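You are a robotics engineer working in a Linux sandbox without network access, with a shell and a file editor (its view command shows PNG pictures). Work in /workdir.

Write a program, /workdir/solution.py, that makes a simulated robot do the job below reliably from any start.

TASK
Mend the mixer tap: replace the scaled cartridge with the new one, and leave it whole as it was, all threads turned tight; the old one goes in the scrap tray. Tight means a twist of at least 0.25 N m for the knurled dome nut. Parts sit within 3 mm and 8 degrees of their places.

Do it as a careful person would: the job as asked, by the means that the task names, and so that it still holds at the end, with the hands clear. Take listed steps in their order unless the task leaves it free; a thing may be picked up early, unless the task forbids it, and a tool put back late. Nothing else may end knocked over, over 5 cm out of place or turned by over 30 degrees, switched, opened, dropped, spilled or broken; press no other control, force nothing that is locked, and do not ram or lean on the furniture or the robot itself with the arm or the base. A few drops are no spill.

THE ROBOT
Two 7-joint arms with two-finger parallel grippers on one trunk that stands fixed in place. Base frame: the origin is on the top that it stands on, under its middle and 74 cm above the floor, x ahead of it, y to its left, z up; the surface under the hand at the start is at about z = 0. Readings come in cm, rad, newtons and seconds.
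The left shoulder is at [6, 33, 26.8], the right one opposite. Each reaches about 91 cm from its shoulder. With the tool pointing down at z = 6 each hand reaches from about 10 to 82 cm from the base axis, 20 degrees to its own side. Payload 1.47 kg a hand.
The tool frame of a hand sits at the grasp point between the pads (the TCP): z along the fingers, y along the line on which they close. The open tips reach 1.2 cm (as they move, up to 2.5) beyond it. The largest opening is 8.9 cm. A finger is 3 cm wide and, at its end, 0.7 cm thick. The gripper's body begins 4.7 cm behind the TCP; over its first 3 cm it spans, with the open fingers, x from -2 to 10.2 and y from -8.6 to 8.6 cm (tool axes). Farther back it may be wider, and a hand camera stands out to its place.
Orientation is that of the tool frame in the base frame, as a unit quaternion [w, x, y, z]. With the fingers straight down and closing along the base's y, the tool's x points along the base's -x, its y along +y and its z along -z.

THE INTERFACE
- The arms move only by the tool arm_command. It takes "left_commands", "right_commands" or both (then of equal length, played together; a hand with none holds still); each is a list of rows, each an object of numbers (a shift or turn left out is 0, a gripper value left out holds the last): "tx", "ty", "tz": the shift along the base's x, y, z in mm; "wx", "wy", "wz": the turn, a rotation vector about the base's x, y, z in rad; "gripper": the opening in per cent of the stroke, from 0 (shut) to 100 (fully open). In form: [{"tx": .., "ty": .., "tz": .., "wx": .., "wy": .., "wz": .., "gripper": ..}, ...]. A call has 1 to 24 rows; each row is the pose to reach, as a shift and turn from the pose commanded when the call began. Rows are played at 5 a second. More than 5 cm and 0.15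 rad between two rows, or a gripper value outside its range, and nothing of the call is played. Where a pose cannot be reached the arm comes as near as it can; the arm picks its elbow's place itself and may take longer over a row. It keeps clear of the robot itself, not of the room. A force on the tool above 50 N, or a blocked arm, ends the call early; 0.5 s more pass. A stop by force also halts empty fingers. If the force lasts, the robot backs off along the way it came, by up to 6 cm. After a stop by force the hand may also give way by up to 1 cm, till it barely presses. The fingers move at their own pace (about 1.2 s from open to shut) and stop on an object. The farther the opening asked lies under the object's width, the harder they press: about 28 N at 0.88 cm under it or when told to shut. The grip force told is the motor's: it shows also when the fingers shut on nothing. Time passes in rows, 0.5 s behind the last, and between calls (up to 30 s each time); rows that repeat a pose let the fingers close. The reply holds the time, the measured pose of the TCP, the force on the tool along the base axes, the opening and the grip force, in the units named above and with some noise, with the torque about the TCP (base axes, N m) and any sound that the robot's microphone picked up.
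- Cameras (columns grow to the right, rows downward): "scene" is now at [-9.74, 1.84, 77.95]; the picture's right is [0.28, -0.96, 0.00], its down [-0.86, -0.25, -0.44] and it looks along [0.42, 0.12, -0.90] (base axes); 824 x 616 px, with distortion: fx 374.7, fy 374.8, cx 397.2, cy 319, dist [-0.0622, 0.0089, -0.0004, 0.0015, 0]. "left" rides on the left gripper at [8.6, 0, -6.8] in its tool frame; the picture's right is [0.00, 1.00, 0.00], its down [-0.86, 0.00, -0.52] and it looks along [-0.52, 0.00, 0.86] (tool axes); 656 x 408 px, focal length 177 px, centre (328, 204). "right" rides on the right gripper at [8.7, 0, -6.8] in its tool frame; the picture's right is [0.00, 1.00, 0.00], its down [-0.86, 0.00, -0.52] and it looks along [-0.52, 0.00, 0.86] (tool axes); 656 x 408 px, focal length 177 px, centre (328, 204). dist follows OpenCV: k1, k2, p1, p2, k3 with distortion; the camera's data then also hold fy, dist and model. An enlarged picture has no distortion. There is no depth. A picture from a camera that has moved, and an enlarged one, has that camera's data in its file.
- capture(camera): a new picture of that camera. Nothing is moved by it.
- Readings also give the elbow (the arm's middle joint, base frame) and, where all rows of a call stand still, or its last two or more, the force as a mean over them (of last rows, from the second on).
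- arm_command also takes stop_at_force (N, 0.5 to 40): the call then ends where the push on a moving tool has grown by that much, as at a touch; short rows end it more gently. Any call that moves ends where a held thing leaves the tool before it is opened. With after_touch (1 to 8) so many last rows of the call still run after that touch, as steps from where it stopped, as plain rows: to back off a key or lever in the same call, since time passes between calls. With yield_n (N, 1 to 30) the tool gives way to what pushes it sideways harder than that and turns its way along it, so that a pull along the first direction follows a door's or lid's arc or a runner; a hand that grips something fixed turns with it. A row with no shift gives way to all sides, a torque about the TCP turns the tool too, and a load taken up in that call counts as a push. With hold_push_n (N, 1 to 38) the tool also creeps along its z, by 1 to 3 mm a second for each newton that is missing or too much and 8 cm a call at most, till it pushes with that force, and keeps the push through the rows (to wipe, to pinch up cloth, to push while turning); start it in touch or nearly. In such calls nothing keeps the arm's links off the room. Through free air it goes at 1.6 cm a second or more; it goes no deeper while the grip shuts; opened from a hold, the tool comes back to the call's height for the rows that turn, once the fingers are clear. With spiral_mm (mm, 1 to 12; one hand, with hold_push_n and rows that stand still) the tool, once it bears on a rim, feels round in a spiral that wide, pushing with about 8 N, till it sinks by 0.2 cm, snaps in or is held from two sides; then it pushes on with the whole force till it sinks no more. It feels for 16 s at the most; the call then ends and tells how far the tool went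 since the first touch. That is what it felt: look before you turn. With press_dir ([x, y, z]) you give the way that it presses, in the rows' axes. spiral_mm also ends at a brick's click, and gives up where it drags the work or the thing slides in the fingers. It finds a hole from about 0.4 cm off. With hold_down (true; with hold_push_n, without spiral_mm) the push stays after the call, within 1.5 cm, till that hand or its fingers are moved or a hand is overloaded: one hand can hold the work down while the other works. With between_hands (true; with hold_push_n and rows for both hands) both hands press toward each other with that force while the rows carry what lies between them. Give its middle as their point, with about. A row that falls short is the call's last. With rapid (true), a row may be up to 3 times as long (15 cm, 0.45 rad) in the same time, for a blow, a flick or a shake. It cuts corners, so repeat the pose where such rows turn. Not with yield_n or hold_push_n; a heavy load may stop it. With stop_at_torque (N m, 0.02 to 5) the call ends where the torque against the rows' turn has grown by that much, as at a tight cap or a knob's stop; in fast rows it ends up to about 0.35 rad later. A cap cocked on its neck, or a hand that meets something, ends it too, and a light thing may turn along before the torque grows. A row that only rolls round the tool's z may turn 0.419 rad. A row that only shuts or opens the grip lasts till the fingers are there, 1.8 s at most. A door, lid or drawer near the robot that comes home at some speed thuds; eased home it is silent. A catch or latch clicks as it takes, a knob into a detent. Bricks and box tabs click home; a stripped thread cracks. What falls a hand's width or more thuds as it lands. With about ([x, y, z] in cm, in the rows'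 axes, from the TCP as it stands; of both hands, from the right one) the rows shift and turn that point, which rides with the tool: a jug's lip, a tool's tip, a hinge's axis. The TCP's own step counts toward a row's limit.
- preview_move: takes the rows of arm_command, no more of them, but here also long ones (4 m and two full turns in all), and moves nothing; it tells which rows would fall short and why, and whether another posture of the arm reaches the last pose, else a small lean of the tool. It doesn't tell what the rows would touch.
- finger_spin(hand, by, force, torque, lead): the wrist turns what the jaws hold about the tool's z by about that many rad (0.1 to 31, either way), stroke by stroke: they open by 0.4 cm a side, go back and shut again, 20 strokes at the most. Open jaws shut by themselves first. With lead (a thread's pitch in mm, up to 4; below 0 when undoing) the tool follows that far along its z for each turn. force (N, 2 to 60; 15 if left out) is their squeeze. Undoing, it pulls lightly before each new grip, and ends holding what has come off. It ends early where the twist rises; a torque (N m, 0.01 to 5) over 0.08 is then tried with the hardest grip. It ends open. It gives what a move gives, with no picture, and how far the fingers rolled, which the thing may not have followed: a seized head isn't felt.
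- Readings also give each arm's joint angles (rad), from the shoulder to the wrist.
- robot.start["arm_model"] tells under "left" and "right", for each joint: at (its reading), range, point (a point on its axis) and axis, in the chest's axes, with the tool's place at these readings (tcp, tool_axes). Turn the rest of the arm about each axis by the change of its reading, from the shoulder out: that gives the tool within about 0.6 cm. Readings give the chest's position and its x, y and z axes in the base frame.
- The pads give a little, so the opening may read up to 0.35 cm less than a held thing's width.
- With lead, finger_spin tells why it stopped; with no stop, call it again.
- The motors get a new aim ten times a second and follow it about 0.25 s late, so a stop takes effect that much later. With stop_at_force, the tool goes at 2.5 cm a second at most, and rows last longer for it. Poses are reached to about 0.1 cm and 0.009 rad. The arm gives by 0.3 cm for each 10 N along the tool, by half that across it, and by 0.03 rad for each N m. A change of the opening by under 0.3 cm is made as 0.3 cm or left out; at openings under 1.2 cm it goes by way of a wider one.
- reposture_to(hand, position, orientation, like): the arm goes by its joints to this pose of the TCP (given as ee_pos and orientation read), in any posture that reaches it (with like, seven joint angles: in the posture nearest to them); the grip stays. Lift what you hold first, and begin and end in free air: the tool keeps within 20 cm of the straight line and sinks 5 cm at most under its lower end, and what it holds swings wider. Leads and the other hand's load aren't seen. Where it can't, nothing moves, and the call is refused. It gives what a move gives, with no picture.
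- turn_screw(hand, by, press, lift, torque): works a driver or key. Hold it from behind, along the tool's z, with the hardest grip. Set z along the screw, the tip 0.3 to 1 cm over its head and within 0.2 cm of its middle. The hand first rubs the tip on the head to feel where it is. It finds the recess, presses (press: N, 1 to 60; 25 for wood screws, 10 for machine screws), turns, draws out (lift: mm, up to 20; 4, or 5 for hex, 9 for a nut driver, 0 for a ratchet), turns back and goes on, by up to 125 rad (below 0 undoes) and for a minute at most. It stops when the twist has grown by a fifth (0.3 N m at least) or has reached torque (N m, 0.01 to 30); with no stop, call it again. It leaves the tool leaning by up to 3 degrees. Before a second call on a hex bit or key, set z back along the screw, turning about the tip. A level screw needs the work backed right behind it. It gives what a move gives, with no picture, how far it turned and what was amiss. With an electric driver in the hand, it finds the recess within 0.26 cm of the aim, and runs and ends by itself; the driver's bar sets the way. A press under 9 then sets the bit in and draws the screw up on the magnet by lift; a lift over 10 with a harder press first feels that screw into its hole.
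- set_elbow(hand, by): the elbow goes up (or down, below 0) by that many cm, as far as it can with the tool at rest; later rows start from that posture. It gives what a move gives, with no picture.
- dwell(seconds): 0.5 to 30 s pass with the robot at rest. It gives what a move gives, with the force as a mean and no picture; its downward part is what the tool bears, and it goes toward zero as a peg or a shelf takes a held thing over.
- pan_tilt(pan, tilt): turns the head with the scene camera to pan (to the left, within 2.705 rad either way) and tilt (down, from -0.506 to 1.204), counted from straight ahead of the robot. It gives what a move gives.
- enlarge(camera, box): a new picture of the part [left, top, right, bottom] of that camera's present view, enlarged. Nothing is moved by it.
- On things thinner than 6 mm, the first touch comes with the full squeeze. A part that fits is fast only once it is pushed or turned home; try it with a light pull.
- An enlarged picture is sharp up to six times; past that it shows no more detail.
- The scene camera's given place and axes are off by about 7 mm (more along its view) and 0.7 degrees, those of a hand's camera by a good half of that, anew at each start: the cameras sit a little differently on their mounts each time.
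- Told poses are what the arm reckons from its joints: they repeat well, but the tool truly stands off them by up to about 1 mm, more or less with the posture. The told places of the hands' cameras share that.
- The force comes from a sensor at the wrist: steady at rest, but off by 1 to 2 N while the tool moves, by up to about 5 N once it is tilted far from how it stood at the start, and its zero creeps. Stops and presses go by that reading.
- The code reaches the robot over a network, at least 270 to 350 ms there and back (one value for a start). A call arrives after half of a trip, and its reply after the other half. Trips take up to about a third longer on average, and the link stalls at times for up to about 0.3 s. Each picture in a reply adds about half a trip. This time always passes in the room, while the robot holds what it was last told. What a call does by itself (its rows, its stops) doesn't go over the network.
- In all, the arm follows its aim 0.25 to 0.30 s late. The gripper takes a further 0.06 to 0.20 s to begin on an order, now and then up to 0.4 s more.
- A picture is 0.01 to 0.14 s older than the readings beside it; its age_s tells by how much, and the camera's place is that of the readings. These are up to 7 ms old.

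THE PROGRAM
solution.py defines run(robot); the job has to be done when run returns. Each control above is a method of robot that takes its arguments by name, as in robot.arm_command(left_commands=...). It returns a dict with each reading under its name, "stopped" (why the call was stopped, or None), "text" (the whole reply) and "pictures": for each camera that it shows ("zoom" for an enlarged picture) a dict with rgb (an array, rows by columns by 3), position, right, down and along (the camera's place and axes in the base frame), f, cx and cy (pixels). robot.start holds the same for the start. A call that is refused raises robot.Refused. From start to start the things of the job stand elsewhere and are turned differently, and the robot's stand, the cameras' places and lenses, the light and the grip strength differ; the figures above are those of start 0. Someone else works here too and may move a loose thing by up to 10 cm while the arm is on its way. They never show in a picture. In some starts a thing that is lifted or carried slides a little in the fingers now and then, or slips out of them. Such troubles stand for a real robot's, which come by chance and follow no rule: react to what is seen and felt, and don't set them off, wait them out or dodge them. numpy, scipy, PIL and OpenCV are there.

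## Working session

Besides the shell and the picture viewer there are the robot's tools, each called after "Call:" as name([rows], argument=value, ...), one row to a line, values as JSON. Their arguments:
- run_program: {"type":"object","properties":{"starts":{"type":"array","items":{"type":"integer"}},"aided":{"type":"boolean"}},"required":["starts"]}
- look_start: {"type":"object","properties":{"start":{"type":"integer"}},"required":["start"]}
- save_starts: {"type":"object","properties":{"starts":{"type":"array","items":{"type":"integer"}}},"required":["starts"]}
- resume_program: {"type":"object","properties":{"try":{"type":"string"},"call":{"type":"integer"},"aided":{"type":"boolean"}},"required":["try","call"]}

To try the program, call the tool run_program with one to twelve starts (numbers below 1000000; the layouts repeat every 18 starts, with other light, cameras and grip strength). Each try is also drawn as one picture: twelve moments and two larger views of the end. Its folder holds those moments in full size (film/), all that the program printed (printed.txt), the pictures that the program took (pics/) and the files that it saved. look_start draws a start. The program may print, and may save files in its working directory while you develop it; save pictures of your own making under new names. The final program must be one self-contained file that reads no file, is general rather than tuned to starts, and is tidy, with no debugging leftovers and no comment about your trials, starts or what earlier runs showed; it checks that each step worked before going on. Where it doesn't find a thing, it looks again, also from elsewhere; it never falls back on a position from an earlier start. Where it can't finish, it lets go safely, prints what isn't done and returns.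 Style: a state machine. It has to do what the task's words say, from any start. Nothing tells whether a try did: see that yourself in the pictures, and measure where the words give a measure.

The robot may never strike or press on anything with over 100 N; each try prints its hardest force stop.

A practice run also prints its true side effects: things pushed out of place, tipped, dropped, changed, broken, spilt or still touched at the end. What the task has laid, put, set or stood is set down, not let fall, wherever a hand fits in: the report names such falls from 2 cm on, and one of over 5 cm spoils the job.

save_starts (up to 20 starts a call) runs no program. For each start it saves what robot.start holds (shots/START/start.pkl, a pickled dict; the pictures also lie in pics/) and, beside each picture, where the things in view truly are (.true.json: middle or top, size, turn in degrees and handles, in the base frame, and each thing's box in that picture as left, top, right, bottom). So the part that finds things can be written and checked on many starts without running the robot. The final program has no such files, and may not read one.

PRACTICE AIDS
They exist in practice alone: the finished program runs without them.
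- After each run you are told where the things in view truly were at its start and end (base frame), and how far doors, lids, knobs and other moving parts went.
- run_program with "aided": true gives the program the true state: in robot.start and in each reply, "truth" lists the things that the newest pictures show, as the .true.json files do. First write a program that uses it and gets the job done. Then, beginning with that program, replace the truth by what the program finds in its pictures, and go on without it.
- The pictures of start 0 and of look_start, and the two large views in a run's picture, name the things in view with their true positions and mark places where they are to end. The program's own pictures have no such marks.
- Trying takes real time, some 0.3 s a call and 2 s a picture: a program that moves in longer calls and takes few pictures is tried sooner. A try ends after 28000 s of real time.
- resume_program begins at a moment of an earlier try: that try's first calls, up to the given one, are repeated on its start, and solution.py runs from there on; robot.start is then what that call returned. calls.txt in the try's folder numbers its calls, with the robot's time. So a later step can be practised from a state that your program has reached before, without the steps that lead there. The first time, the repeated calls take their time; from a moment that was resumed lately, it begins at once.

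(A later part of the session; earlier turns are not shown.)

View /workdir/dev/m.png

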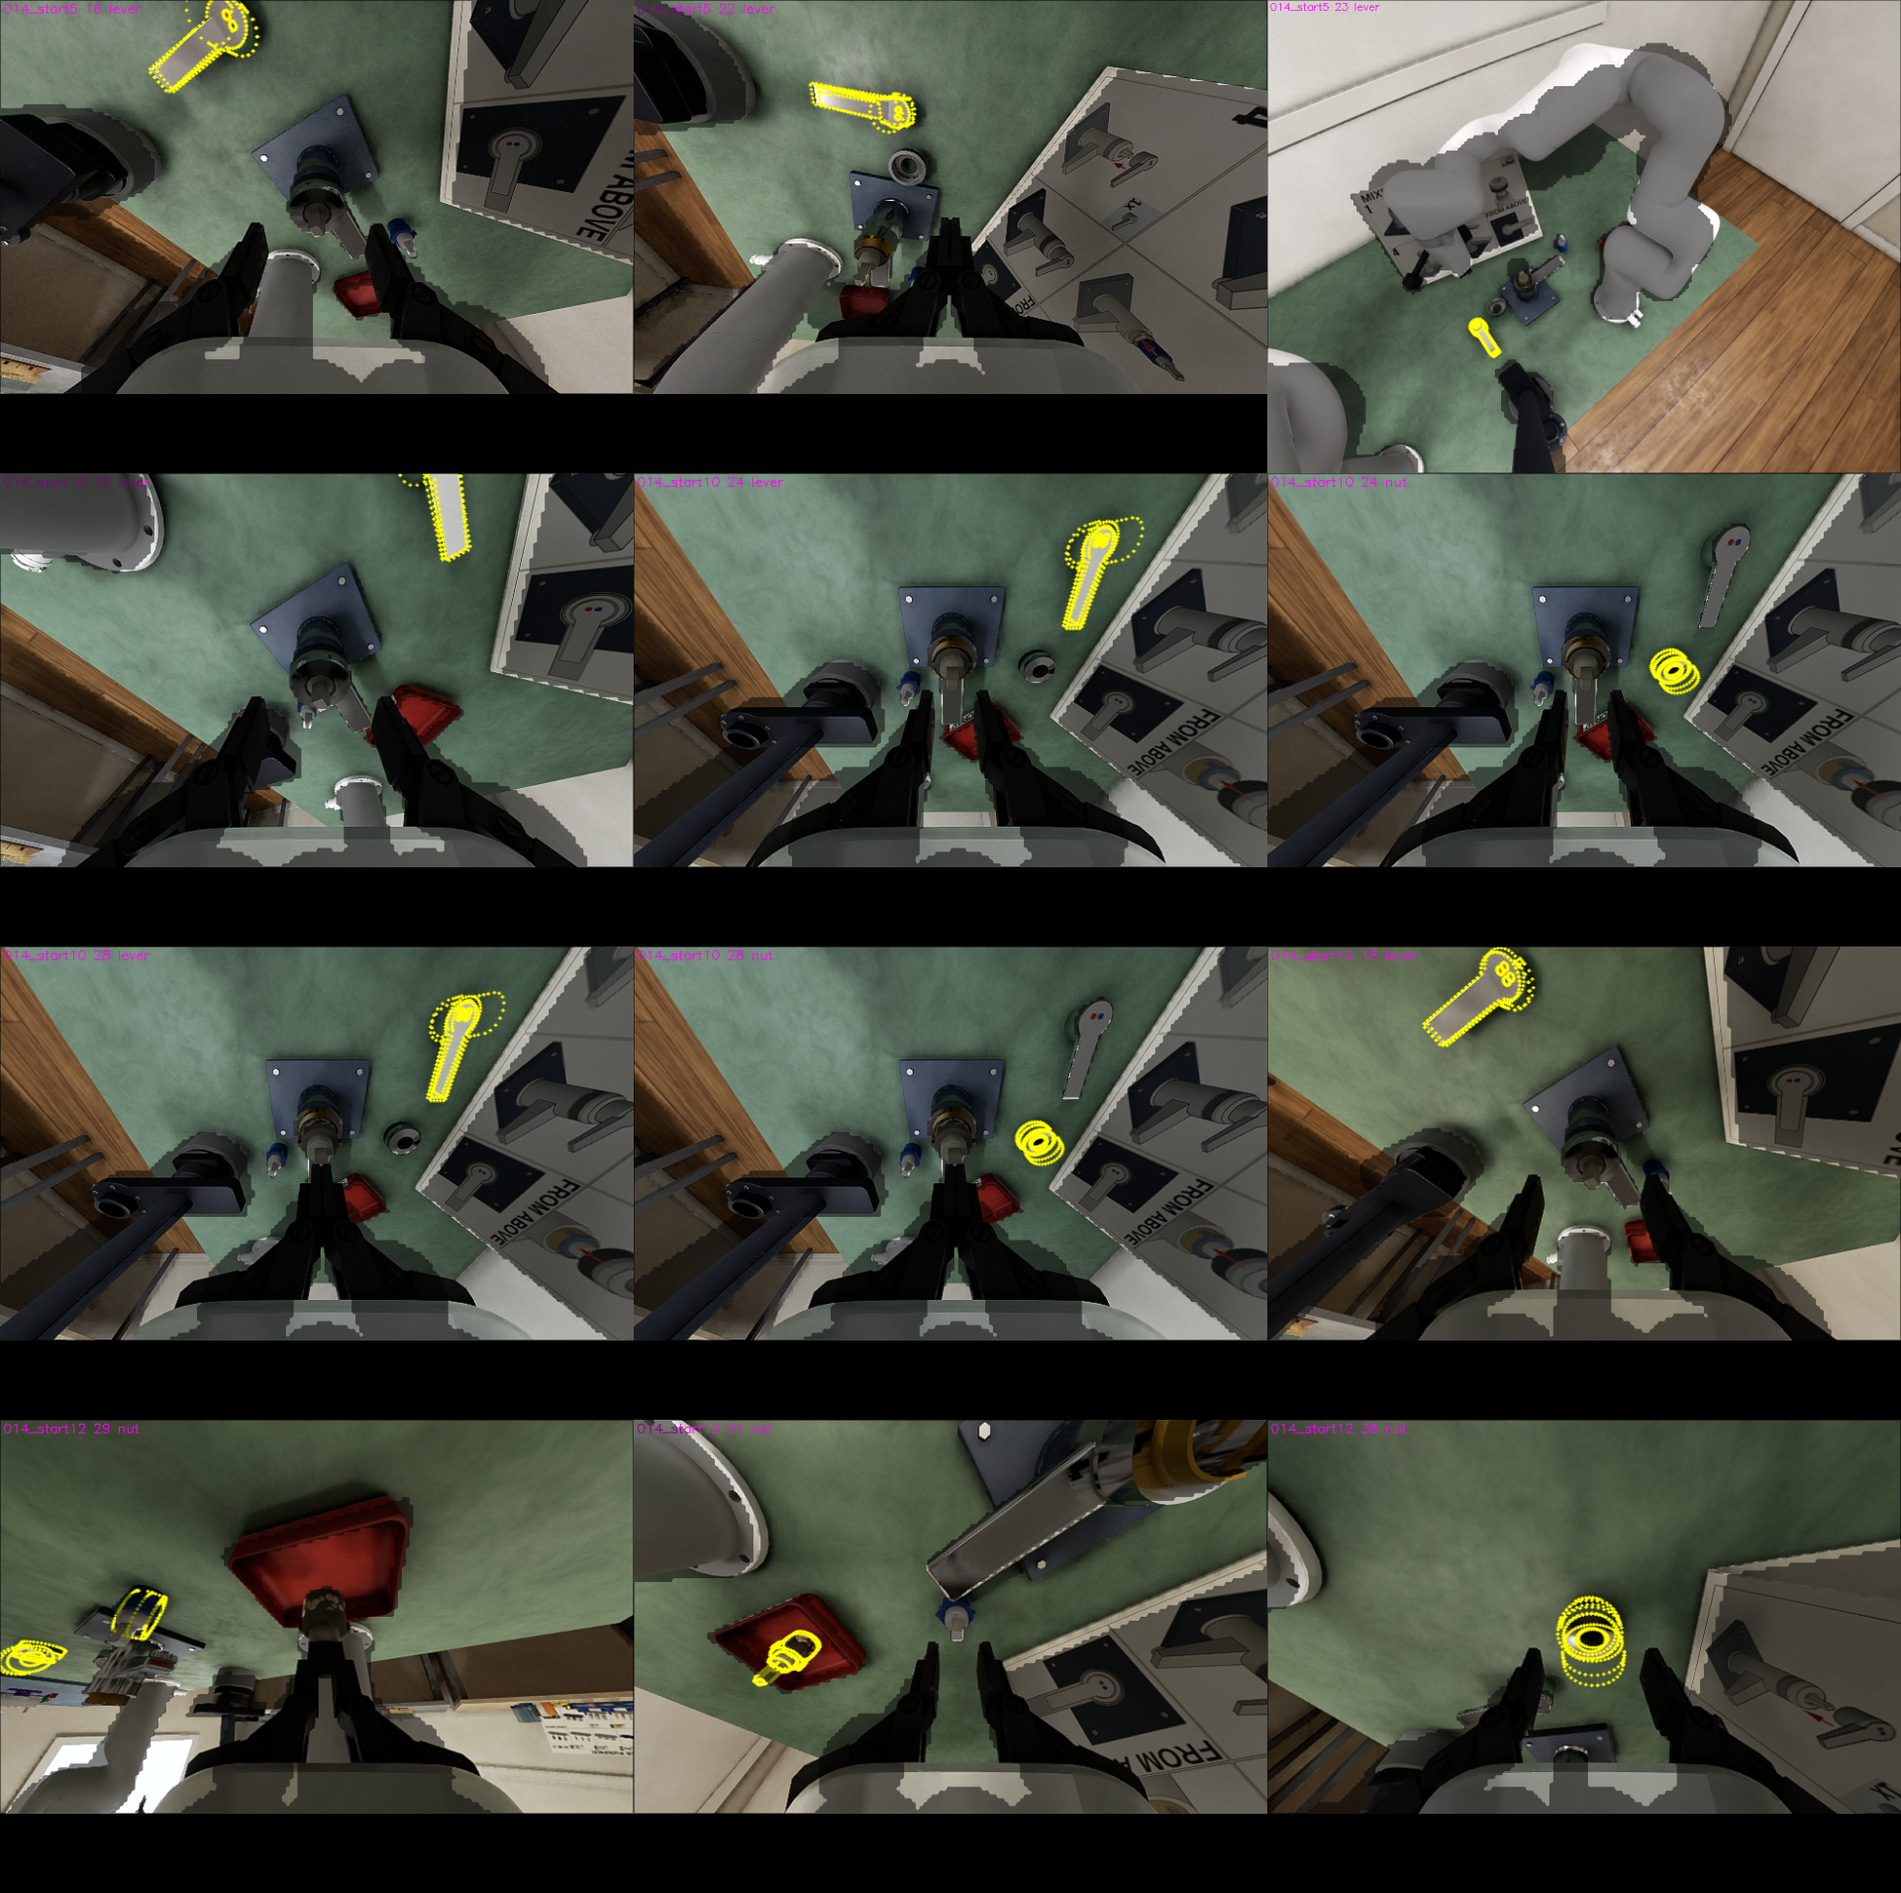

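```bash
cd /workdir
grep -v '^$' runs/014_start12/printed.txt | cut -c1-230 | sed -n '/LEANING/,$p' | grep -v inhand | head -70; grep -v '^$' runs/015_start12/printed.txt | cut -c1-200 | head -50; ls runs/015_start12 runs/014_start12
```

```text
LEANING old
200.0 gripped old p=[23.03 -4.37 14.88] yaw=90 w=1.0 F=[1.2 0.3 0.9] []
203.2 lifted p=[23.01 -4.39 19.87] yaw=90 w=1.0 F=[ 0.1  0.  -0.5] []
215.1 down p=[ 21.41 -39.02   7.57] yaw=-30 w=1.0 F=[0.5 0.2 0.6] ['stopped in row 5 (right hand): the force on the tool changed by as much as was asked; the commanded ']
    put old [ 20.8 -38.7   0.4] {'name': 'scaled cartridge', 'centre': [20.8, -38.7, 3.7], 'size': [4.0, 3.5, 6.5], 'yaw': -120.0, 'tilt': 0, 'foot_top_z': [0.4, 6.9]}
    tray now {'name': 'scrap tray', 'centre': [20.8, -38.7, 1.5], 'size': [13.0, 11.0, 3.0], 'yaw': -105.0, 'tilt': 0, 'foot_top_z': [0.0, 3.0]}
233.0 gripped new p=[ 27.81 -19.1    6.98] yaw=145 w=1.0 F=[0.4 0.4 0.3] []
234.9 lifted p=[ 27.76 -19.12   9.91] yaw=145 w=1.0 F=[ 0.4  0.2 -0.4] []
245.4 touch dz=1.96 p=[23.   -4.96 16.61] yaw=90 w=1.0 F=[ 1.   1.6 -1.3] ['stopped in row 10 (right hand): the force on the tool changed by as much as was asked; the commanded']
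      push dz=1.96 xy=[0.01 0.05] F=[-0.8 -1.5  4.8] []
      push dz=1.91 xy=[0.03 0.08] F=[-1.6 -2.4 10.3] []
      push dz=1.68 xy=[0.05 0.04] F=[-2.1 -3.3 11.7] []
      push dz=1.50 xy=[0.06 0.04] F=[-0.4 -3.3 13. ] []
      push dz=1.47 xy=[0.08 0.04] F=[-3.5 -5.3 19.6] []
      push dz=1.39 xy=[0.03 0.05] F=[-1.3 -3.9 18.7] []
      push dz=1.06 xy=[0.06 0.04] F=[-3.  -3.7 19.4] []
      push dz=0.87 xy=[0.01 0.03] F=[-0.7 -2.4 18.4] []
      push dz=0.58 xy=[0.03 0.04] F=[-0.4 -1.9 18.3] []
      push dz=0.36 xy=[0.05 0.02] F=[-1.4 -1.3 18.4] []
      push dz=0.03 xy=[0.03 0.03] F=[-0.4 -2.2 18.4] []
      push dz=0.02 xy=[0.03 0.03] F=[-2.7 -0.9 22.1] []
      push dz=0.02 xy=[0.04 0.04] F=[-1.6 -4.1 26.5] []
266.5 eased p=[23.03 -4.98 14.67] yaw=90 w=1.0 F=[ 0.7  1.  -2.4] []
    mounted {'name': 'new cartridge', 'centre': [23.0, -5.0, 11.0], 'size': [4.0, 3.5, 6.5], 'yaw': 0.0, 'tilt': 0, 'foot_top_z': [7.7, 14.2]}
281.7 gripped nut p=[31.01 18.99  2.53] yaw=78 w=5.28 F=[0.5 0.3 0.3] []
283.6 lifted p=[30.97 18.89  5.54] yaw=78 w=5.28 F=[ 0.4  0.1 -1.1] []
292.9 touch dz=0.56 p=[22.99 -5.07 12.73] yaw=60 w=5.28 F=[ 0.  -0.5  1.1] ['stopped in row 15 (right hand): the force on the tool changed by as much as was asked; the commanded']
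360.5 spin dz=-0.04 p=[23.05 -5.   12.13] yaw=-140 w=6.6 F=[0.3 0.2 0.5] ['fingers rolled: 19.199', 'strokes: 7']
       {'name': 'knurled dome nut', 'centre': [23.0, -5.0, 11.1], 'size': [5.2, 5.2, 2.6], 'yaw': 11.0, 'tilt': 0, 'foot_top_z': [9.8, 12.4]}
399.1 spin dz=-0.21 p=[23.   -5.01 11.96] yaw=-74 w=6.65 F=[0.4 0.  0.4] ['fingers rolled: 5.393', 'strokes: 4', 'stopped: the twist at the wrist rose to the torque asked for']
       {'name': 'knurled dome nut', 'centre': [23.0, -5.0, 10.9], 'size': [5.2, 5.2, 2.6], 'yaw': 24.0, 'tilt': 0, 'foot_top_z': [9.6, 12.2]}
    mounted {'name': 'knurled dome nut', 'centre': [23.0, -5.0, 10.9], 'size': [5.2, 5.2, 2.6], 'yaw': 24.0, 'tilt': 0, 'foot_top_z': [9.6, 12.2]}
416.7 gripped lever p=[23.04 10.98  2.75] yaw=0 w=3.8 F=[0.3 0.  0.8] []
418.6 lifted p=[23.04 10.99  5.7 ] yaw=0 w=3.8 F=[ 0.4 -0.1 -0.7] []
430.6 touch dz=0.13 p=[23.02 -5.01 15.27] yaw=90 w=3.8 F=[ 0.1 -0.6  0.9] ['stopped in row 11 (right hand): the force on the tool changed by as much as was asked; the commanded']
      push dz=0.12 xy=[0.04 0.  ] F=[-1.7 -3.4  8.2] []
      push dz=0.11 xy=[ 0.04 -0.01] F=[-2.2 -3.1 11.7] []
      push dz=0.11 xy=[0.05 0.  ] F=[-4.  -6.  18.4] []
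      push dz=0.08 xy=[0.04 0.01] F=[-2.8 -7.4 23.5] []
      push dz=-0.29 xy=[0.06 0.04] F=[-3.2 -3.4 21. ] []
      push dz=-0.30 xy=[0.04 0.05] F=[-2.3 -5.5 25.9] []
      push dz=-0.64 xy=[0.01 0.07] F=[-3.3 -2.2 25.5] []
      push dz=-0.65 xy=[0.02 0.08] F=[-4.7 -5.4 32.3] []
      push dz=-0.65 xy=[0.01 0.08] F=[-2.  -5.3 33.5] []
      push dz=-0.65 xy=[0.01 0.07] F=[-2.1 -5.1 36.6] []
447.1 eased p=[23.01 -4.93 14.51] yaw=90 w=3.8 F=[ 0.  -0.3  1.3] []
449.4 tug p=[23.   -4.95 14.76] yaw=90 w=3.8 F=[ 0.3  0.1 -0.9] []
    mounted {'name': 'tap lever', 'centre': [23.2, -8.4, 14.2], 'size': [3.8, 10.7, 3.4], 'yaw': 3.0, 'tilt': 1, 'foot_top_z': [12.4, 16.0]}
DONE
start 452.6 [23.01, -4.89, 20.28] [0.4, -0.1, 0.3] 5.6 []
['stopped', 'text', 't', 'left_ee_pos', 'left_orientation', 'left_ft_force', 'left_moment', 'left_grip_width', 'left_grasp_force', 'left_joint angles', 'left_elbow', 'right_ee_pos', 'right_orientation
shut 454.7 [23.01, -4.89, 20.26] [0.4, -0.1, 0.3] 0.0 []
touch 457.8 [23.02, -4.88, 17.71] [0.4, -0.2, 0.6] 0.0 ["stopped in row 11 (right hand): the force on the tool changed by as much as was asked; the commanded pose now lies on the row's line, as far al
    [{'name': 'tap lever', 'centre': [23.2, -8.4, 14.2], 'size': [3.8, 10.7, 3.4], 'yaw': 4.0, 'tilt': 0, 'foot_top_z': [12.5, 16.0]}]
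push 459.8 [23.04, -4.86, 17.7] [0.2, -0.5, 3.0] 0.0 []
push 461.3 [23.03, -4.88, 17.69] [0.4, 0.0, 4.4] 0.0 []
push 462.8 [23.05, -4.85, 17.69] [-0.9, -2.0, 7.1] 0.0 []
push 464.3 [23.05, -4.87, 17.68] [-0.8, -1.7, 8.6] 0.0 []
push 465.8 [23.05, -4.86, 17.67] [-1.3, -2.6, 10.9] 0.0 []
push 467.3 [23.06, -4.87, 17.66] [-1.7, -3.4, 12.7] 0.0 []
push 468.8 [23.05, -4.87, 17.65] [-2.2, -5.0, 15.2] 0.0 []
push 470.4 [23.03, -4.87, 17.64] [-1.0, -5.8, 17.1] 0.0 []
push 471.9 [23.03, -4.87, 17.64] [-1.3, -6.0, 17.1] 0.0 []
push 473.4 [23.05, -4.86, 17.63] [-2.0, -7.2, 19.7] 0.0 []
push 474.9 [23.05, -4.86, 17.62] [-1.9, -8.0, 21.4] 0.0 []
push 476.5 [23.06, -4.85, 17.62] [-2.3, -8.9, 23.5] 0.0 []
push 477.9 [23.08, -4.85, 17.61] [-2.8, -9.9, 25.7] 0.0 []
push 479.5 [23.07, -4.88, 17.53] [-4.2, -10.7, 27.7] 0.0 ['heard: snap']
    [{'name': 'tap lever', 'centre': [23.2, -8.4, 14.1], 'size': [3.8, 10.7, 3.4], 'yaw': 4.0, 'tilt': 1, 'foot_top_z': [12.3, 15.9]}]
up 482.1 [22.98, -4.93, 19.27] [0.4, -0.1, 0.4] 5.55 []
    [{'name': 'tap lever', 'centre': [23.2, -8.4, 14.1], 'size': [3.8, 10.7, 3.4], 'yaw': 4.0, 'tilt': 1, 'foot_top_z': [12.3, 15.9]}]
down 484.8 [23.0, -4.91, 15.09] [0.2, 0.0, 0.5] 5.55 []
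shut 486.5 [23.02, -4.92, 15.12] [0.5, 0.0, 0.8] 3.8 []
pull 488.8 [23.02, -4.92, 15.12] [1.2, 1.6, -2.2] 3.8 []
pull 490.3 [23.02, -4.92, 15.12] [1.7, 2.4, -5.0] 3.8 []
pull 491.8 [23.02, -4.92, 15.12] [2.3, 3.6, -7.3] 3.8 []
pull 493.3 [23.02, -4.92, 15.13] [3.2, 4.8, -9.7] 3.8 []
pull 494.9 [23.04, -4.92, 15.69] [0.4, 0.0, -0.9] 3.8 ['heard: pop']
pull 496.4 [23.04, -4.93, 15.73] [0.4, 0.0, -0.9] 3.8 []
pull 497.9 [23.02, -4.91, 15.9] [0.4, -0.1, -1.0] 3.8 []
pull 499.4 [23.03, -4.91, 15.95] [0.3, -0.2, -0.9] 3.8 []
pull 500.9 [23.02, -4.9, 16.04] [0.5, -0.2, -0.9] 3.8 []
pull 502.4 [23.02, -4.93, 16.21] [0.4, -0.1, -1.0] 3.8 []
    [{'name': 'tap lever', 'centre': [23.2, -8.4, 15.2], 'size': [3.8, 10.7, 3.4], 'yaw': 4.0, 'tilt': 0, 'foot_top_z': [13.5, 17.0]}]
runs/014_start12:
calls.txt
film
film.png
log.pkl
pics
printed.txt
solution.py

runs/015_start12:
calls.txt
film
film.png
pics
printed.txt
solution.py
```

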